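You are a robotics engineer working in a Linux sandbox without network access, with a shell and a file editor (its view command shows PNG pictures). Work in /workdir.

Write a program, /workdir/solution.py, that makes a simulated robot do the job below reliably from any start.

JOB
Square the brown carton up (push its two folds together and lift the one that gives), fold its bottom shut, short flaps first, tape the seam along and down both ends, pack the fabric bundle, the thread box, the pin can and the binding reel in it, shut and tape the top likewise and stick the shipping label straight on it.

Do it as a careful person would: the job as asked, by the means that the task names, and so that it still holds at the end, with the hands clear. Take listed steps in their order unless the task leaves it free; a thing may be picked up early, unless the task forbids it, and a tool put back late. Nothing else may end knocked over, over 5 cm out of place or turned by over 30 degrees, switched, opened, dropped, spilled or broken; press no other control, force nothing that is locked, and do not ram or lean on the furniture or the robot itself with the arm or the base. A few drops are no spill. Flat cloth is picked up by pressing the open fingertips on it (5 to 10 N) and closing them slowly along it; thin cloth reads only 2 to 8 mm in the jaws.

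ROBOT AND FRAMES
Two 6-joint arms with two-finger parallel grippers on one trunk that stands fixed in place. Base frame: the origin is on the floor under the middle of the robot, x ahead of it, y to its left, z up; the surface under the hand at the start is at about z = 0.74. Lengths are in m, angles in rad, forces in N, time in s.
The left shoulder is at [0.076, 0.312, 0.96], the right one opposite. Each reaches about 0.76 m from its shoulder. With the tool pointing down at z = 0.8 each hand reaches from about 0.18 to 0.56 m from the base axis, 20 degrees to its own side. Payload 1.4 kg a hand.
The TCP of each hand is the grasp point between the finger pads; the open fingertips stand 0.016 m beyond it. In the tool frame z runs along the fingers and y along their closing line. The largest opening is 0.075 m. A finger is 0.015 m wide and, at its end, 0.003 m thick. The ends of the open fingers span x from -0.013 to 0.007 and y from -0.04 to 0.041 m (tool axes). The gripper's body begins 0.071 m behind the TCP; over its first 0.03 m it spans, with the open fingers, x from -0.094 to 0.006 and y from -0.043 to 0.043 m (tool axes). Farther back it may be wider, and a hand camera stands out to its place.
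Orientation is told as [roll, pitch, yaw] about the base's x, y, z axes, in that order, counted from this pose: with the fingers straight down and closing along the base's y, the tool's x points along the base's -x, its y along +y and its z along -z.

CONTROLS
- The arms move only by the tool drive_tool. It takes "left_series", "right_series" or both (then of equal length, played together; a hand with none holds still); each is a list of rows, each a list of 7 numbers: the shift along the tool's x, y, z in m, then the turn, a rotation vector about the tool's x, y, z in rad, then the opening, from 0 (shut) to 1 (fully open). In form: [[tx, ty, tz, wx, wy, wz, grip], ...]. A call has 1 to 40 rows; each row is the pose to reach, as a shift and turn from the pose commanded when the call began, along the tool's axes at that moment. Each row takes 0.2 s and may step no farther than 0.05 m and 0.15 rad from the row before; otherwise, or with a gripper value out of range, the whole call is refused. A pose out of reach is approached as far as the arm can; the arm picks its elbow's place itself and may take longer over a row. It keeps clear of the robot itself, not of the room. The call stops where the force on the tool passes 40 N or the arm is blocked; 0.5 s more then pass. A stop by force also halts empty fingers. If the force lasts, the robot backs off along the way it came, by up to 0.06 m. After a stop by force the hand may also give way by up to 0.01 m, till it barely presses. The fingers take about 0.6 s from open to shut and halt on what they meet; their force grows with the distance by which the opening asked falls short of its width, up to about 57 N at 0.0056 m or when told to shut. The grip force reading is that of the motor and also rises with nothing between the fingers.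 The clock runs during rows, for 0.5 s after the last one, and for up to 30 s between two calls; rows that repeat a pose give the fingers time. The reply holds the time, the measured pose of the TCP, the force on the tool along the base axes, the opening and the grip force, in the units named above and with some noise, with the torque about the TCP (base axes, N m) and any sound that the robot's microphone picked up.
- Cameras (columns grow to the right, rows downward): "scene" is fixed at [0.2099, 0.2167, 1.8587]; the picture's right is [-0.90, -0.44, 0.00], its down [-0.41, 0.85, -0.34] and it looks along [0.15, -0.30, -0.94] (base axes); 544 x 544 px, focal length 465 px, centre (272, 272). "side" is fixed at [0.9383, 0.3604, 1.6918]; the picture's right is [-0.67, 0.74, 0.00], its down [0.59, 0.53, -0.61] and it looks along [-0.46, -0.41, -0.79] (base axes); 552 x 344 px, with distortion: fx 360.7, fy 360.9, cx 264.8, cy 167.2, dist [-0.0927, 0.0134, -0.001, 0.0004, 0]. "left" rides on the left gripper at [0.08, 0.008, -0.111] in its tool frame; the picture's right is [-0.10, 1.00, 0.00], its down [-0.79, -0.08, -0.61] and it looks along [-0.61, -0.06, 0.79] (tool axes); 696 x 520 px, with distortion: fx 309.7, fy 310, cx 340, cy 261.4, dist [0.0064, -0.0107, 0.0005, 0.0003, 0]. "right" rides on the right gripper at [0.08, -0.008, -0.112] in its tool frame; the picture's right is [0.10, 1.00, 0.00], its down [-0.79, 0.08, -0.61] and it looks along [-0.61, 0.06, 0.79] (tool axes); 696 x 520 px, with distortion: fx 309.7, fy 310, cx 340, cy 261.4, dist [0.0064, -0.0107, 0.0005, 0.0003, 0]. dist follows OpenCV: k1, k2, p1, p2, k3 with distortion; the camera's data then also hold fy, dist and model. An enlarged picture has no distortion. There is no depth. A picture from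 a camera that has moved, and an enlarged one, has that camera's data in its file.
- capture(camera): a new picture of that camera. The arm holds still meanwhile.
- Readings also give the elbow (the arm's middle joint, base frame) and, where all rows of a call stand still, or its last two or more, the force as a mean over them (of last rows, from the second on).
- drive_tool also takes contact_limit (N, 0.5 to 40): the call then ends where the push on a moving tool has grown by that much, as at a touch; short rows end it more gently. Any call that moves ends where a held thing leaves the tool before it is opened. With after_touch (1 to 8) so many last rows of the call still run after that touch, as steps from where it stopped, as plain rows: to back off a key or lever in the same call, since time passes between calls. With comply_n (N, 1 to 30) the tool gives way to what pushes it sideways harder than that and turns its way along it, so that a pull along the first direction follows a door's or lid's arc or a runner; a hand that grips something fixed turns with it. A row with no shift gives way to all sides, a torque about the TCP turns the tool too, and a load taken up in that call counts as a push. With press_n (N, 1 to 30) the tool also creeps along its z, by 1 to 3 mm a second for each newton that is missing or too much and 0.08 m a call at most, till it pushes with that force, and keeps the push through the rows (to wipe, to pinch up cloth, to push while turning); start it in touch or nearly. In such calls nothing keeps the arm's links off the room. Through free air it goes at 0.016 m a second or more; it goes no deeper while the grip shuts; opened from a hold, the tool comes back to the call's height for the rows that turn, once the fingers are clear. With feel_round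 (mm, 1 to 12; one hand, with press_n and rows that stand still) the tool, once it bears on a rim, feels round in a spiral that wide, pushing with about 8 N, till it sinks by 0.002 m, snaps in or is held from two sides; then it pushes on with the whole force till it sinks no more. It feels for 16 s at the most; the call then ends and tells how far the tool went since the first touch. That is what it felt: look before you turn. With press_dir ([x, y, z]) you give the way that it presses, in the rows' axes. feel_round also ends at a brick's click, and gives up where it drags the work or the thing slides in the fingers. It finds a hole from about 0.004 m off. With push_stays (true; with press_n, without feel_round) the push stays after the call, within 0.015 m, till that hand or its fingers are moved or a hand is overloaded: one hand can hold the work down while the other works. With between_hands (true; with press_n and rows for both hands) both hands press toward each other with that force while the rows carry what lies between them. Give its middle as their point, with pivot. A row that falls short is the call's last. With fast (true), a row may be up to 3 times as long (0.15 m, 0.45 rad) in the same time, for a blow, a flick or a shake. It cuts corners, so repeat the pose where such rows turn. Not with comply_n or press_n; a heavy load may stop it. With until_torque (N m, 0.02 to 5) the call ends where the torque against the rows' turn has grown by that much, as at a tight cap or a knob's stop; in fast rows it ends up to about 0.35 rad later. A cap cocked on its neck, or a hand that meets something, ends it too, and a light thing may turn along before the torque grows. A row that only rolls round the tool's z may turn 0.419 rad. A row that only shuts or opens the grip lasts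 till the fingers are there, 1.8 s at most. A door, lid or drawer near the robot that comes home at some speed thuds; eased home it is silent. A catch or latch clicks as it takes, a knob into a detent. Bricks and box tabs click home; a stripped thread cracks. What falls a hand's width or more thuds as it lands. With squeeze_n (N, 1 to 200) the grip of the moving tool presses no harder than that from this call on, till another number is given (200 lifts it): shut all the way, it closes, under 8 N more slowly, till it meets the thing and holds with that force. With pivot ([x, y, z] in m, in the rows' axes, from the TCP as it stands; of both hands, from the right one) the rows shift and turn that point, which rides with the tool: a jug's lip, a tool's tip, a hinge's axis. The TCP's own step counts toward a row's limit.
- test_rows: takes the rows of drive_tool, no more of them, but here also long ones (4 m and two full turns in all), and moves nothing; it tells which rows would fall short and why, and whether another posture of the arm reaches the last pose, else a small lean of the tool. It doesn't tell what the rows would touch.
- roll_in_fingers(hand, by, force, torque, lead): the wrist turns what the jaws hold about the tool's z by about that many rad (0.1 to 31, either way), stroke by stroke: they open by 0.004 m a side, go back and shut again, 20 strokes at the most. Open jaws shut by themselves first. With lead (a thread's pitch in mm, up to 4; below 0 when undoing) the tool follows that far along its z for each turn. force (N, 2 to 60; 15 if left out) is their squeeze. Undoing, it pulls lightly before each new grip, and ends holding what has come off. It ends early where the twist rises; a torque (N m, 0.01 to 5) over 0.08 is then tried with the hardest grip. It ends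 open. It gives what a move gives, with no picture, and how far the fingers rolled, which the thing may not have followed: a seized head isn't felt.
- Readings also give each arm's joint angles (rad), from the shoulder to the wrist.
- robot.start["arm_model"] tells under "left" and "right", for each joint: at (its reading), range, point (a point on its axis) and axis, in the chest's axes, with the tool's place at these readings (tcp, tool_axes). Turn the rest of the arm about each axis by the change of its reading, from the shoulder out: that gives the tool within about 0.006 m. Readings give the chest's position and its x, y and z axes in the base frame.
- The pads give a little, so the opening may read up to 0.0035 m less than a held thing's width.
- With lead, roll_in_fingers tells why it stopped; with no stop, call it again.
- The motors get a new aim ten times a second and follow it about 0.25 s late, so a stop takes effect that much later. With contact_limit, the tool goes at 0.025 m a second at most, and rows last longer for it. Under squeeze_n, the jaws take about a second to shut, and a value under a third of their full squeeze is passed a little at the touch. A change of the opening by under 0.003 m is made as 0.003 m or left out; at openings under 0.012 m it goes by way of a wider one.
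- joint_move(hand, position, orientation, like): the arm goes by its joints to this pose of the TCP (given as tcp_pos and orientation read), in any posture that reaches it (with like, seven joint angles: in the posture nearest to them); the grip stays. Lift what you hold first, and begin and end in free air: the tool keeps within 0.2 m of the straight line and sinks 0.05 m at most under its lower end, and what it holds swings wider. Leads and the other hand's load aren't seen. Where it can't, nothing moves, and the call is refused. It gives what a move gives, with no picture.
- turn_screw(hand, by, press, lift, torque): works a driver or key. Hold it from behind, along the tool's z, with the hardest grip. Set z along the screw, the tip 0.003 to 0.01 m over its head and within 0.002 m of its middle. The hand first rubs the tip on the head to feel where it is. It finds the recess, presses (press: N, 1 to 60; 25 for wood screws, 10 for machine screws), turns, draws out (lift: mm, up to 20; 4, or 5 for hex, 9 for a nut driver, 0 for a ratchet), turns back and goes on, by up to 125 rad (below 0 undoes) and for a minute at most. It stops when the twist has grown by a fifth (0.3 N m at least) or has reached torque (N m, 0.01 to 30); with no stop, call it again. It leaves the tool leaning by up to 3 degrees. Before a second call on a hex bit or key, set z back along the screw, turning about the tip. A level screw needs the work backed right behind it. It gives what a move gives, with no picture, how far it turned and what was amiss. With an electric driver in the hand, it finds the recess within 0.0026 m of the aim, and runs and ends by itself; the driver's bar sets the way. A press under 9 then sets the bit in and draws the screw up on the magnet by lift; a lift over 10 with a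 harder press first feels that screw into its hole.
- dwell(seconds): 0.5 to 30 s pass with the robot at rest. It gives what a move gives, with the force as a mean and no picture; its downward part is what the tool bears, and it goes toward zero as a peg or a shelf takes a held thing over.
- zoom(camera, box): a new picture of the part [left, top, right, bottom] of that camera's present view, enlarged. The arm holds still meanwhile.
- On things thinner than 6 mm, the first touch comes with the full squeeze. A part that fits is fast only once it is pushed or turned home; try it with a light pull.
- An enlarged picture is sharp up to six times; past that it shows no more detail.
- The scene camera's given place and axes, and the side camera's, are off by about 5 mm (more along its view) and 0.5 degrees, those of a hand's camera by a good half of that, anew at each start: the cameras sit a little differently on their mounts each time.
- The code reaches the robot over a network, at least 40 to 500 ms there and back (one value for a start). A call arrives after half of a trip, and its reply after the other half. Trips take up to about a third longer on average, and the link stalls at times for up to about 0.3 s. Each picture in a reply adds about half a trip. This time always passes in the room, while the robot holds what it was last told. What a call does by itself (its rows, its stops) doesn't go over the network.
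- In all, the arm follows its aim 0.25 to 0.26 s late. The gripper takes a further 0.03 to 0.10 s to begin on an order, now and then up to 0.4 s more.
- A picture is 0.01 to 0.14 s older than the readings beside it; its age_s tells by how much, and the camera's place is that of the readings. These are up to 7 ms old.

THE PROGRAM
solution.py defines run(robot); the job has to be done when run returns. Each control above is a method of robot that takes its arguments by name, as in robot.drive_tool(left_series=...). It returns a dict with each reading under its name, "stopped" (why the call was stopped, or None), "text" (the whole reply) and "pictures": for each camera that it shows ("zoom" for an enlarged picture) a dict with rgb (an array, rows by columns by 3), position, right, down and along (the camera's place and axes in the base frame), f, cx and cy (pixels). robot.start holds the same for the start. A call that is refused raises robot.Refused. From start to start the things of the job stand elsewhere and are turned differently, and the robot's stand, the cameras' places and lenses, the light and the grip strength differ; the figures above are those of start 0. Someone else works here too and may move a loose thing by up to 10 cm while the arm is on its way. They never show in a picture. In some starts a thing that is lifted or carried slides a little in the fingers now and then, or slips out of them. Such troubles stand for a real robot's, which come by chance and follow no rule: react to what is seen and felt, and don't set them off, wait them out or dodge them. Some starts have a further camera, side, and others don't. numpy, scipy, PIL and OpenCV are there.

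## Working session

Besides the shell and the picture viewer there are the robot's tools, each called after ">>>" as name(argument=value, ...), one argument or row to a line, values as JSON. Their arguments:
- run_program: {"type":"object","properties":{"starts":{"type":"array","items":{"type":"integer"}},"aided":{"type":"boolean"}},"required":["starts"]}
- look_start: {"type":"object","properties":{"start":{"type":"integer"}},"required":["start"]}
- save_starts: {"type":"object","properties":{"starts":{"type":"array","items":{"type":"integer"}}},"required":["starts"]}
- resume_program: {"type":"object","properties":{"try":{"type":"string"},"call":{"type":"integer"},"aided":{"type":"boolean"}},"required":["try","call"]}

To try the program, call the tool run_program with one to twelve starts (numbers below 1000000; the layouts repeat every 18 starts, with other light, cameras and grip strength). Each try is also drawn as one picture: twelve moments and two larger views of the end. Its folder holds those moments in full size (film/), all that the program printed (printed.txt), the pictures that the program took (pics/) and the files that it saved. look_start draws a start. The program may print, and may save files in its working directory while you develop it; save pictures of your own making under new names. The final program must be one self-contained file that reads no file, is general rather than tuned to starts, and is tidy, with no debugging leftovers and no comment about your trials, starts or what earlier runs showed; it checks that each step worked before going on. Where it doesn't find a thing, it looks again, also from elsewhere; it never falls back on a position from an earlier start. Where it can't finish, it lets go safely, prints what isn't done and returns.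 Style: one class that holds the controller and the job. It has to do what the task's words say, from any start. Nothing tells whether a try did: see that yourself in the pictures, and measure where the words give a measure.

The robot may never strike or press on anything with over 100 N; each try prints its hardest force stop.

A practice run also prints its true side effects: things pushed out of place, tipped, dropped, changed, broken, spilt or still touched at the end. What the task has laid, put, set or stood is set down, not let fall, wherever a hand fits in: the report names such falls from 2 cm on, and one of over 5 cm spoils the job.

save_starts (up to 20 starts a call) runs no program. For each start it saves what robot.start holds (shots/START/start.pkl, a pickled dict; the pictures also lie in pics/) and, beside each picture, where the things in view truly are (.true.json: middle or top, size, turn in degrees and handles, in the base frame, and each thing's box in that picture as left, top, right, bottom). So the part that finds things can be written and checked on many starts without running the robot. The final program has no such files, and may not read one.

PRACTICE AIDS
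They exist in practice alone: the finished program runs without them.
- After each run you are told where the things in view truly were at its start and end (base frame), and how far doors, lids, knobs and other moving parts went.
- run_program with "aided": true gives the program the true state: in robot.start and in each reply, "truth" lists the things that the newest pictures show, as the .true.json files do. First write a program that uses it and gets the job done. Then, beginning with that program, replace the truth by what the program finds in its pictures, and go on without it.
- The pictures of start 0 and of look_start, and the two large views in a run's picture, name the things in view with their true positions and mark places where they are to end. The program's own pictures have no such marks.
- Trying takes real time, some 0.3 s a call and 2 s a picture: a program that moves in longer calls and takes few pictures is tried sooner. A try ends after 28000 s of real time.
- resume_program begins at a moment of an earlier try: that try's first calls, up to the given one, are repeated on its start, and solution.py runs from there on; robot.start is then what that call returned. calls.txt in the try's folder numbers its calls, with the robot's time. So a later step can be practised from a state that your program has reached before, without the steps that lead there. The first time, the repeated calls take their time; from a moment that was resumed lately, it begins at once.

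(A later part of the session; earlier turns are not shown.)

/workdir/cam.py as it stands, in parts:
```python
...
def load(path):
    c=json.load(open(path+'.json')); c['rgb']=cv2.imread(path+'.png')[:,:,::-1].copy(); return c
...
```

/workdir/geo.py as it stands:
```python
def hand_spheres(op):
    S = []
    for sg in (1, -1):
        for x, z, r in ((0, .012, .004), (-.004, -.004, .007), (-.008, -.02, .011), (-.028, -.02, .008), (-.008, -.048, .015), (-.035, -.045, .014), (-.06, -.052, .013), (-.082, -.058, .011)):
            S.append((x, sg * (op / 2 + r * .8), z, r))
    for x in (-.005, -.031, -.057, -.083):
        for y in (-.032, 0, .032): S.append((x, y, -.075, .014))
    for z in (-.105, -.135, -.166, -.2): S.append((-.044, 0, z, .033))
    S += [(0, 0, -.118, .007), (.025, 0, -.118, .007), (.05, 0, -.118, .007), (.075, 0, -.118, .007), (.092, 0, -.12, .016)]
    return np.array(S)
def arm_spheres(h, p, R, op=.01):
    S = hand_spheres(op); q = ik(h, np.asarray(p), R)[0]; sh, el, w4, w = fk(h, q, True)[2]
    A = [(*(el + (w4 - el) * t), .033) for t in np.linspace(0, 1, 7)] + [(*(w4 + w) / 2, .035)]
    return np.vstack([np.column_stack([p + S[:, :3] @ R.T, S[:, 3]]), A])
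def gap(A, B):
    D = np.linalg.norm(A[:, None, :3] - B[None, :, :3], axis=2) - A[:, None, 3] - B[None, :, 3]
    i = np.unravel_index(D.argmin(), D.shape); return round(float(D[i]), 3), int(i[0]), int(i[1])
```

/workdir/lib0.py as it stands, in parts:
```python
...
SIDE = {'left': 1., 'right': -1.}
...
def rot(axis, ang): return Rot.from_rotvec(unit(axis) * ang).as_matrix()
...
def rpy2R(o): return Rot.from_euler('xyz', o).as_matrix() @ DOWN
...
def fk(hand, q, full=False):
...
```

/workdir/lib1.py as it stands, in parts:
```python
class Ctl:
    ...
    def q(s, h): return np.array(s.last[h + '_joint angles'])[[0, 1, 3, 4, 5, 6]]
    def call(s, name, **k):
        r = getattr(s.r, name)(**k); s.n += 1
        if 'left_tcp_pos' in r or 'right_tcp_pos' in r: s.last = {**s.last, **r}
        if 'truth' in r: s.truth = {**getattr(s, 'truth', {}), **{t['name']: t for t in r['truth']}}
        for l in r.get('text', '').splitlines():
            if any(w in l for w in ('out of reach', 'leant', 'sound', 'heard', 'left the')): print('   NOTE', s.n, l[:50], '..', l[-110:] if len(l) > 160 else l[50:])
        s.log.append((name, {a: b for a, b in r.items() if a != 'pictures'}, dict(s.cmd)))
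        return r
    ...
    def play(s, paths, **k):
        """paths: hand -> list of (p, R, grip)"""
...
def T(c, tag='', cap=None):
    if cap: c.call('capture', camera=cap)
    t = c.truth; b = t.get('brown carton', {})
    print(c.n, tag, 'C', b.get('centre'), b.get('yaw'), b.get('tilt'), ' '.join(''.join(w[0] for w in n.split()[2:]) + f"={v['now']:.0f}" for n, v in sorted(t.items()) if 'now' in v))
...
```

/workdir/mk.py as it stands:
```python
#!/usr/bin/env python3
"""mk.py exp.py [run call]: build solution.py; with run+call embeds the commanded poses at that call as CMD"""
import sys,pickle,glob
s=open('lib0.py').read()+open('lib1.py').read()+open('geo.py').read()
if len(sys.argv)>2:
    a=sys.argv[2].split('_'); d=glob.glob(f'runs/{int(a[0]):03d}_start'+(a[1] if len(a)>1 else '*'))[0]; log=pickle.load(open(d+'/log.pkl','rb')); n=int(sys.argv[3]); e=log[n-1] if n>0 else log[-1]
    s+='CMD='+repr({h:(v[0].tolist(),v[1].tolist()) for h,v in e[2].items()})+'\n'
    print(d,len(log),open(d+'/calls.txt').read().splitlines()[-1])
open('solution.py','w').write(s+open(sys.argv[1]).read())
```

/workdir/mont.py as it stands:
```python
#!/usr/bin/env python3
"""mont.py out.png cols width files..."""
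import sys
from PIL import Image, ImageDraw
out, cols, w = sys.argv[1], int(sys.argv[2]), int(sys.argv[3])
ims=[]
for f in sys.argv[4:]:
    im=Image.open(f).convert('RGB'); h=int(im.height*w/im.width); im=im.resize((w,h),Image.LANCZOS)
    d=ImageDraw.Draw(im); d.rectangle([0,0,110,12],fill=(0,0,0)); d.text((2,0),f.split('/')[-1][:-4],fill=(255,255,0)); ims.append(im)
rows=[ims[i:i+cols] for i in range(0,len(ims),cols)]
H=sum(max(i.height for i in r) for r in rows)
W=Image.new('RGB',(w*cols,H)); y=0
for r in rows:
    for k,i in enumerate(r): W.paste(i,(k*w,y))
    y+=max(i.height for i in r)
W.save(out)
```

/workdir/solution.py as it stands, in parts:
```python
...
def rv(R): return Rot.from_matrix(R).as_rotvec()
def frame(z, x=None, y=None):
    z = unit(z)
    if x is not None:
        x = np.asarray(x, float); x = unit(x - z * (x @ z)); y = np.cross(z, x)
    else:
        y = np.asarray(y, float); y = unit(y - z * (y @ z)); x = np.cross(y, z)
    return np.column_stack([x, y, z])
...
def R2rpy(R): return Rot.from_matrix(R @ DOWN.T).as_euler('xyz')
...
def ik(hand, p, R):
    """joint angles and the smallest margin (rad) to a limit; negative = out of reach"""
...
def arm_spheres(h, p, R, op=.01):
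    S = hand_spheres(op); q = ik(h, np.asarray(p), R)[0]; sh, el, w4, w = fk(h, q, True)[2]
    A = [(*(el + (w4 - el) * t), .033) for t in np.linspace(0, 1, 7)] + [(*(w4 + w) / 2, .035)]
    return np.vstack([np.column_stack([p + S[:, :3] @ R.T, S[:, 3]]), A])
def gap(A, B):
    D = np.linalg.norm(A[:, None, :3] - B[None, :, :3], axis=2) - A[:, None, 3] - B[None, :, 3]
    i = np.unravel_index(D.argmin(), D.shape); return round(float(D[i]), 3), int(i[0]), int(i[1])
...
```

```bash
cd /workdir && python3 mont.py v/a.png 1 600 $(ls runs/040_start5/pics/*zoom.png | tail -1)
```

```text
(no output)
```

View /workdir/v/a.png

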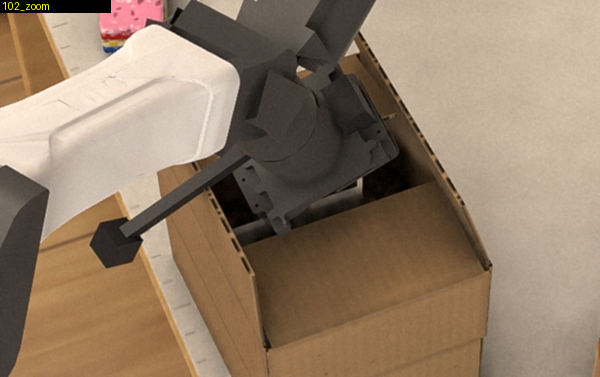

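```bash
cd /workdir && cat > e17.py <<'E'
def run(robot):
    c = Ctl(robot); rng=np.random.default_rng(0); out=[]
    for rep in range(8):
        gl,gr=[(1,1),(0.02,.02),(1,.02),(.02,1)][rep%4]
        while True:
            pr=np.array([.38,-.02,1.0])+rng.normal(0,.02,3); Rr=frame([.7,.3,-1]+rng.normal(0,.3,3),x=rng.normal(0,1,3)*[1,1,0]-X*.5)
            if ik('right',pr,Rr)[1]>.1: break
        pl0=np.array([.33,.3,1.0]); Rl0=frame([.7,0,-1],x=-X)
        c.call('joint_move',hand='left',position=pl0.tolist(),orientation=R2rpy(Rl0).tolist()); c.call('joint_move',hand='right',position=pr.tolist(),orientation=R2rpy(Rr).tolist())
        c.cmd={'left':(pl0,Rl0),'right':(pr,Rr)}; c.play({'left':[(pl0,Rl0,gl)]*4,'right':[(pr,Rr,gr)]*4})
        A=arm_spheres('right',pr,Rr,gr*.075); n=0
        while n<25:
            R=frame([.7,-.4,-1]+rng.normal(0,.45,3),x=rng.normal(0,1,3)*[1,1,0]-X*.5); p1=pr+[0,.02,.03]+rng.normal(0,.06,3); p0=p1+[0,.22,0]+rng.normal(0,.04,3)
            if min(ik('left',p,R)[1] for p in (p0,(p0+p1)/2,p1))<.08 or gap(arm_spheres('left',p1,R,gl*.075),A)[0]>0 or gap(arm_spheres('left',p0,R,gl*.075),A)[0]<.08: continue
            ps=[p0+(p1-p0)*t for t in np.linspace(0,1,40)]; n+=1
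            r=c.call('test_rows',left_series=[[*map(float,Rl0.T@(p-pl0)),*map(float,rv(Rl0.T@R)),gl] for p in ps])
            out.append((pr,Rr,gr,ps,R,gl,r['text']))
    print(out[0][-1][:700]); pickle.dump(out,open('probe.pkl','wb'))
E
python3 mk.py e17.py; sed -i "s/for l in r.get('text', '').splitlines():/for l in r.get('text', '').splitlines() * (name != 'test_rows'):/" lib1.py solution.py
```

```text
(no output)
```

>>> run_program(
  starts=[5],
  aided=true,
)

```text
start 5: the program ran to its end; ended at 81 s after 224 calls; force stops 0; side effects: none; picture: runs/041_start5/film.png
truly, at the start (base frame, m): brown carton middle [0.499, 0.164, 0.742], turned -90.0 degrees; fabric bundle middle [0.415, 0.359, 0.756], turned 75.0 degrees; brown carton inside top [0.462, 0.164, 0.821], turned -90.0 degrees; thread box middle [0.518, 0.42, 0.755], turned -93.0 degrees; pin can middle [0.438, -0.167, 0.753], turned -144.0 degrees; binding reel middle [0.44, -0.312, 0.757], turned 58.0 degrees; shipping label middle [0.635, 0.4, 0.815], turned -76.0 degrees
truly, at the end (base frame, m): brown carton middle [0.499, 0.164, 0.742], turned -90.0 degrees; fabric bundle middle [0.415, 0.359, 0.756], turned 75.0 degrees; brown carton inside top [0.462, 0.164, 0.821], turned -90.0 degrees; thread box middle [0.518, 0.42, 0.755], turned -93.0 degrees; pin can middle [0.438, -0.167, 0.753], turned -144.0 degrees; binding reel middle [0.44, -0.312, 0.757], turned 58.0 degrees; shipping label middle [0.635, 0.4, 0.815], turned -76.0 degrees; brown carton back bottom flap middle [0.417, 0.008, 0.751], turned to 0.0 degrees (shut 90.0, open 0.0); brown carton back wall middle [0.5, 0.008, 0.751], turned to 178.0 degrees (shut 90.0, open 0.0); brown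 carton left bottom flap middle [0.42, 0.187, 0.748], turned to 0.0 degrees (shut 90.0, open 0.0); brown carton front bottom flap middle [0.416, 0.164, 0.742], turned to 0.0 degrees (shut 90.0, open 0.0); brown carton back top flap middle [0.584, 0.009, 0.751], turned to 0.0 degrees (shut 90.0, open 0.0); brown carton left wall middle [0.499, 0.188, 0.748], turned to 2.0 degrees (shut 90.0, open 0.0); brown carton front top flap middle [0.583, 0.165, 0.742], turned to 0.0 degrees (shut 90.0, open 0.0); brown carton left top flap middle [0.578, 0.188, 0.748], turned to 0.0 degrees (shut 90.0, open 0.0); red tape gun middle [0.658, -0.155, 0.769], turned 29.0 degrees
truly, parts that move: brown carton left bottom flap turns from 90 (shut) to 0 (open) degrees: 0 at the start, 0 to 0 on the way, 0 at the end; brown carton front bottom flap turns from 90 (shut) to 0 (open) degrees: 0 at the start, 0 to 0 on the way, 0 at the end; brown carton left wall turns from 90 (shut) to 0 (open) degrees: 2 at the start, 2 to 2 on the way, 2 at the end; brown carton left top flap turns from 90 (shut) to 0 (open) degrees: 0 at the start, 0 to 0 on the way, 0 at the end; brown carton front top flap turns from 90 (shut) to 0 (open) degrees: 0 at the start, 0 to 0 on the way, 0 at the end; brown carton back bottom flap turns from 90 (shut) to 0 (open) degrees: 0 at the start, 0 to 0 on the way, 0 at the end; brown carton right bottom flap turns from 90 (shut) to 0 (open) degrees: -0 at the start, -0 to -0 on the way, -0 at the end; brown carton back wall turns from 90 (shut) to 0 (open) degrees: 178 at the start, 178 to 178 on the way, 178 at the end
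every row is in reach
```

```bash
cd /workdir && cat > t.py <<'E'
exec(open('lib0.py').read());exec(open('lib1.py').read());exec(open('geo.py').read())
import re
D=pickle.load(open('runs/041_start5/probe.pkl','rb'))
print(sum('every row' in d[-1] for d in D),len(D))
for d in D:
    if 'other arm' in d[-1]: print(d[-1][:420]); break
res=[]
for pr,Rr,gr,ps,R,gl,t in D:
    m=re.search(r'row (\d+): the arm would meet',t)
    if m:
        i=int(m.group(1))-1; g=gap(arm_spheres('left',ps[i],R,gl*.075),arm_spheres('right',pr,Rr,gr*.075)); res.append((g,gl,gr,i))
res.sort(); print(len(res)); print(np.percentile([r[0][0] for r in res],[0,10,25,50,75,90,100])); print(res[-25:])
print(sorted(gap(arm_spheres('left',ps[-1],R,gl*.075),arm_spheres('right',pr,Rr,gr*.075)) for pr,Rr,gr,ps,R,gl,t in D if 'every row' in t)[::4])
E
python3 t.py
```

```text
84 200
left hand would fall short: row 36, 37, 38, 39, 40 (row 36: the arm would meet the other arm; short by 0.004 m and 0.0 rad; no clear posture reaches the last pose from here; it does with the tool turned by [-0.105, -0.175, -0.157] rad about the base axes)
116
[-0.035  -0.0225 -0.018  -0.0085  0.0083  0.032   0.148 ]
[((0.014, 15, 2), 1, 0.02, 29), ((0.017, 8, 25), 0.02, 0.02, 33), ((0.018, 10, 30), 1, 0.02, 28), ((0.02, 16, 31), 0.02, 1, 27), ((0.02, 25, 27), 0.02, 1, 15), ((0.023, 25, 29), 0.02, 1, 30), ((0.026, 25, 26), 0.02, 1, 15), ((0.026, 36, 31), 1, 0.02, 24), ((0.027, 36, 36), 1, 0.02, 13), ((0.028, 25, 31), 0.02, 1, 18), ((0.03, 12, 26), 0.02, 1, 26), ((0.03, 27, 18), 0.02, 1, 12), ((0.031, 14, 18), 1, 0.02, 24), ((0.033, 30, 7), 1, 1, 17), ((0.041, 9, 18), 1, 0.02, 28), ((0.041, 15, 18), 1, 0.02, 18), ((0.045, 31, 30), 0.02, 1, 14), ((0.05, 16, 30), 0.02, 1, 20), ((0.054, 13, 25), 0.02, 1, 11), ((0.056, 16, 30), 0.02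, 1, 23), ((0.057, 36, 30), 1, 0.02, 6), ((0.059, 25, 29), 0.02, 1, 22), ((0.059, 31, 7), 0.02, 0.02, 14), ((0.063, 25, 30), 0.02, 1, 21), ((0.148, 8, 7), 0.02, 1, 0)]
[(-0.024, 28, 15), (-0.021, 10, 20), (-0.02, 25, 24), (-0.018, 2, 16), (-0.017, 12, 5), (-0.016, 1, 21), (-0.016, 27, 27), (-0.015, 11, 18), (-0.015, 36, 24), (-0.013, 36, 35), (-0.011, 12, 18), (-0.009, 10, 11), (-0.008, 7, 18), (-0.008, 33, 6), (-0.007, 36, 35), (-0.006, 11, 32), (-0.005, 12, 16), (-0.004, 13, 35), (-0.003, 36, 33), (-0.001, 11, 1), (0.0, 13, 36)]
```

```bash
cd /workdir && cat > t.py <<'E'
exec(open('lib0.py').read());exec(open('lib1.py').read());exec(open('geo.py').read())
import re
from scipy.optimize import least_squares
D=pickle.load(open('runs/041_start5/probe.pkl','rb'))
data=[]
for pr,Rr,gr,ps,R,gl,t in D:
    m=re.search(r'row (\d+): the arm would meet',t)
    i=int(m.group(1))-1 if m else 40
    if i==0: continue
    data.append((pr,Rr,gr,ps,R,gl,i))
for k in range(8):
    sub=[d for d in data if np.allclose(d[0],D[k*25][0])]
    print(k,sub[0][2],sub[0][5],[int(1000*gap(arm_spheres('left',d[3][d[6]],d[4],d[5]*.075),arm_spheres('right',d[0],d[1],d[2]*.075))[0]) for d in sub if d[6]<40])
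E
python3 t.py
```

```text
0 1 1 [-10, 0, -11, -26, -17, -13, -25, -14]
1 0.02 0.02 [59, -20, -15, 11, 17, -31, -13, -17, -20, -7, -4, -19, -20, -11, -19, -18, -17]
2 0.02 1 [-14, -8, 41, -19, 5, -3, 14, 27, 18, -9, 9, 26, 31, 41, 57, -4, -14, -16]
3 1 0.02 [-6, 63, -23, -14, 5, -9, 23, -19, -11, -8, -6, -21, 8, 30, -11, -10]
4 1 1 [-29, -27, -20, -17, 33, -8, 6, 9, -9, -16, 8, -14, -28, -9, -23]
5 0.02 0.02 [-19, -23, -35, -13, -21, -3, -22]
6 0.02 1 [3, -28, 2, -23, -12, -5, -18, 13, -5, 3, -8, -21, -3, -11]
7 1 0.02 [-18, 2, -18, 0, 20, -21, 28, 26, 30, 50, -11, 2, 5, 54, 3, 56, 2, 20, 59, 45]
```

```bash
cd /workdir && cat >> t.py <<'E'
def pack(h,p,R):
    sh,el,w4,w=fk(h,ik(h,p,R)[0],True)[2]; q=ik(h,p,R)[0]; s=SIDE[h]
    R4=rot(Z,-s*q[0])@rot(Y,q[1]+q[2]-np.pi/2+q[3]); return p,R,w,R4,el,w4
PL=[];PR=[];G=[];B=[]
for pr,Rr,gr,ps,R,gl,i in data:
    PL.append(pack('left',ps[min(i,39)],R)); PR.append(pack('right',pr,Rr)); G.append((gl,gr)); B.append(i<40)
PL=[np.array(v) for v in zip(*PL)]; PR=[np.array(v) for v in zip(*PR)]; G=np.array(G); B=np.array(B)
def sph(P,g,v):
    p,R,w,R4,el,w4=P; v=v.reshape(-1,4); n=len(p); out=[]
    for k,s in enumerate(v):
        if k<9:
            for sg in (1,-1):
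                loc=np.tile(s[:3]*[1,sg,1],(n,1))
                if k<3: loc[:,1]+=sg*g*.0375
                out.append(np.column_stack([p+np.einsum('nij,nj->ni',R,loc),np.full(n,s[3])]))
        else: out.append(np.column_stack([w+R4@s[:3],np.full(n,s[3])]))
    for t in (.4,.7,1): out.append(np.column_stack([el+(w4-el)*t,np.full(n,.035)]))
    return np.stack(out,1)
def gaps(v):
    A=sph(PL,G[:,0],v); Bb=sph(PR,G[:,1],v)
    return (np.linalg.norm(A[:,:,None,:3]-Bb[:,None,:,:3],axis=3)-A[:,:,None,3]-Bb[:,None,:,3]).reshape(len(A),-1).min(1)
v0=np.array([(0,0,0,.01),(-.015,.01,-.04,.015),(-.06,.01,-.05,.015),(-.01,.03,-.075,.015),(-.08,.03,-.075,.015),(-.044,0,-.11,.03),(-.044,0,-.166,.035),(.04,0,-.118,.007),(.09,0,-.12,.015),(0,0,.04,.03),(-.04,0,0,.03)]).ravel()
rng=np.random.default_rng(0); best=None
for it in range(25):
    f=lambda v: np.r_[np.where(B,gaps(v),np.minimum(gaps(v),0)),.03*(v-v0)]
    r=least_squares(f,v0+rng.normal(0,.015,v0.size),loss='soft_l1',f_scale=.004,max_nfev=40)
    if best is None or r.cost<best.cost: best=r
print(best.x.reshape(-1,4).round(3)); print(np.percentile(gaps(best.x)[B],[0,10,25,50,75,90,100]))
E
time python3 t.py | tail -12
```

```text
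[[-0.009  0.035 -0.019  0.006]
 [-0.001 -0.004  0.006  0.007]
 [-0.079  0.02  -0.056  0.011]
 [-0.007  0.05  -0.094  0.006]
 [-0.084  0.042 -0.092  0.005]
 [-0.086 -0.    -0.113  0.01 ]
 [-0.042 -0.001 -0.17   0.029]
 [ 0.06  -0.008 -0.114 -0.008]
 [ 0.098 -0.011 -0.117  0.003]
 [ 0.002  0.002  0.069  0.031]
 [-0.075 -0.002  0.01   0.049]]
[-0.0117 -0.0036 -0.0018 -0.0001  0.002   0.0042  0.0201]
real	7m51.720s
user	7m0.289s
sys	2m5.894s
```

```bash
cd /workdir && python3 - <<'E'
s=open('geo.py').read()
s=s.replace("+ [(*(w4 + w) / 2, .035)]","+ [(*(w4 + w) / 2, .035), (*w4, .045)] + [(*(w + R4[:, 2] * d), .032) for d in (.035, .068)]").replace("    A = [","    R4 = rot(Z, -SIDE[h] * q[0]) @ rot(Y, q[1] + q[2] - np.pi / 2 + q[3])\n    A = [")
open('geo.py','w').write(s)
s=open('t.py').read(); s=s[:s.index('def pack')]+"""
L=pickle.load(open('runs/040_start5/log.pkl','rb'))
for i in (2,3,5): print(gap(*[arm_spheres(h,np.array(L[i][1][h+'_tcp_pos']),rpy2R(L[i][1][h+'_orientation']),L[i][1][h+'_opening']) for h in SIDE]),gap(*[arm_spheres(h,*L[i][2][h],L[i][1][h+'_opening']) for h in SIDE]))
"""; open('t.py','w').write(s)
E
python3 t.py
```

```text
0 1 1 [-10, 0, -11, -26, -17, -13, -25, -14]
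1 0.02 0.02 [-1, -20, -15, -3, 6, -31, -13, -17, -20, -7, -4, -19, -20, -11, -19, -18, -17]
2 0.02 1 [-14, -8, 4, -19, 5, -8, -4, -3, 3, -9, 2, 0, 5, 9, -2, -4, -14, -16]
3 1 0.02 [-6, 7, -23, -14, 4, -9, 12, -19, -11, -8, -9, -21, 1, -5, -11, -10]
4 1 1 [-29, -27, -20, -17, 0, -8, 1, -3, -9, -16, -1, -14, -28, -9, -23]
5 0.02 0.02 [-19, -23, -35, -13, -21, -12, -22]
6 0.02 1 [3, -28, 2, -23, -12, -5, -18, 3, -6, -2, -8, -21, -3, -11]
7 1 0.02 [-18, 0, -18, -4, 13, -21, -2, -3, 3, -7, -11, 2, 4, -2, -1, -9, -2, -4, 1, -3]
(0.03, 15, 47) (0.032, 15, 47)
(0.012, 15, 47) (-0.001, 15, 47)
(0.013, 15, 47) (0.003, 27, 47)
```

```bash
cd /workdir && ls
```

```text
cam.py
dry.py
e1.py
e10.py
e11.py
e12.py
e13.py
e14.py
e15.py
e16.py
e17.py
e2.py
e3.py
e4.py
e5.py
e6.py
e7.py
e8.py
e9.py
geo.py
kin.py
lg.py
lib0.py
lib1.py
maps.py
mk.py
mont.py
pics
runs
shots
solution.py
start0
t.py
v
```

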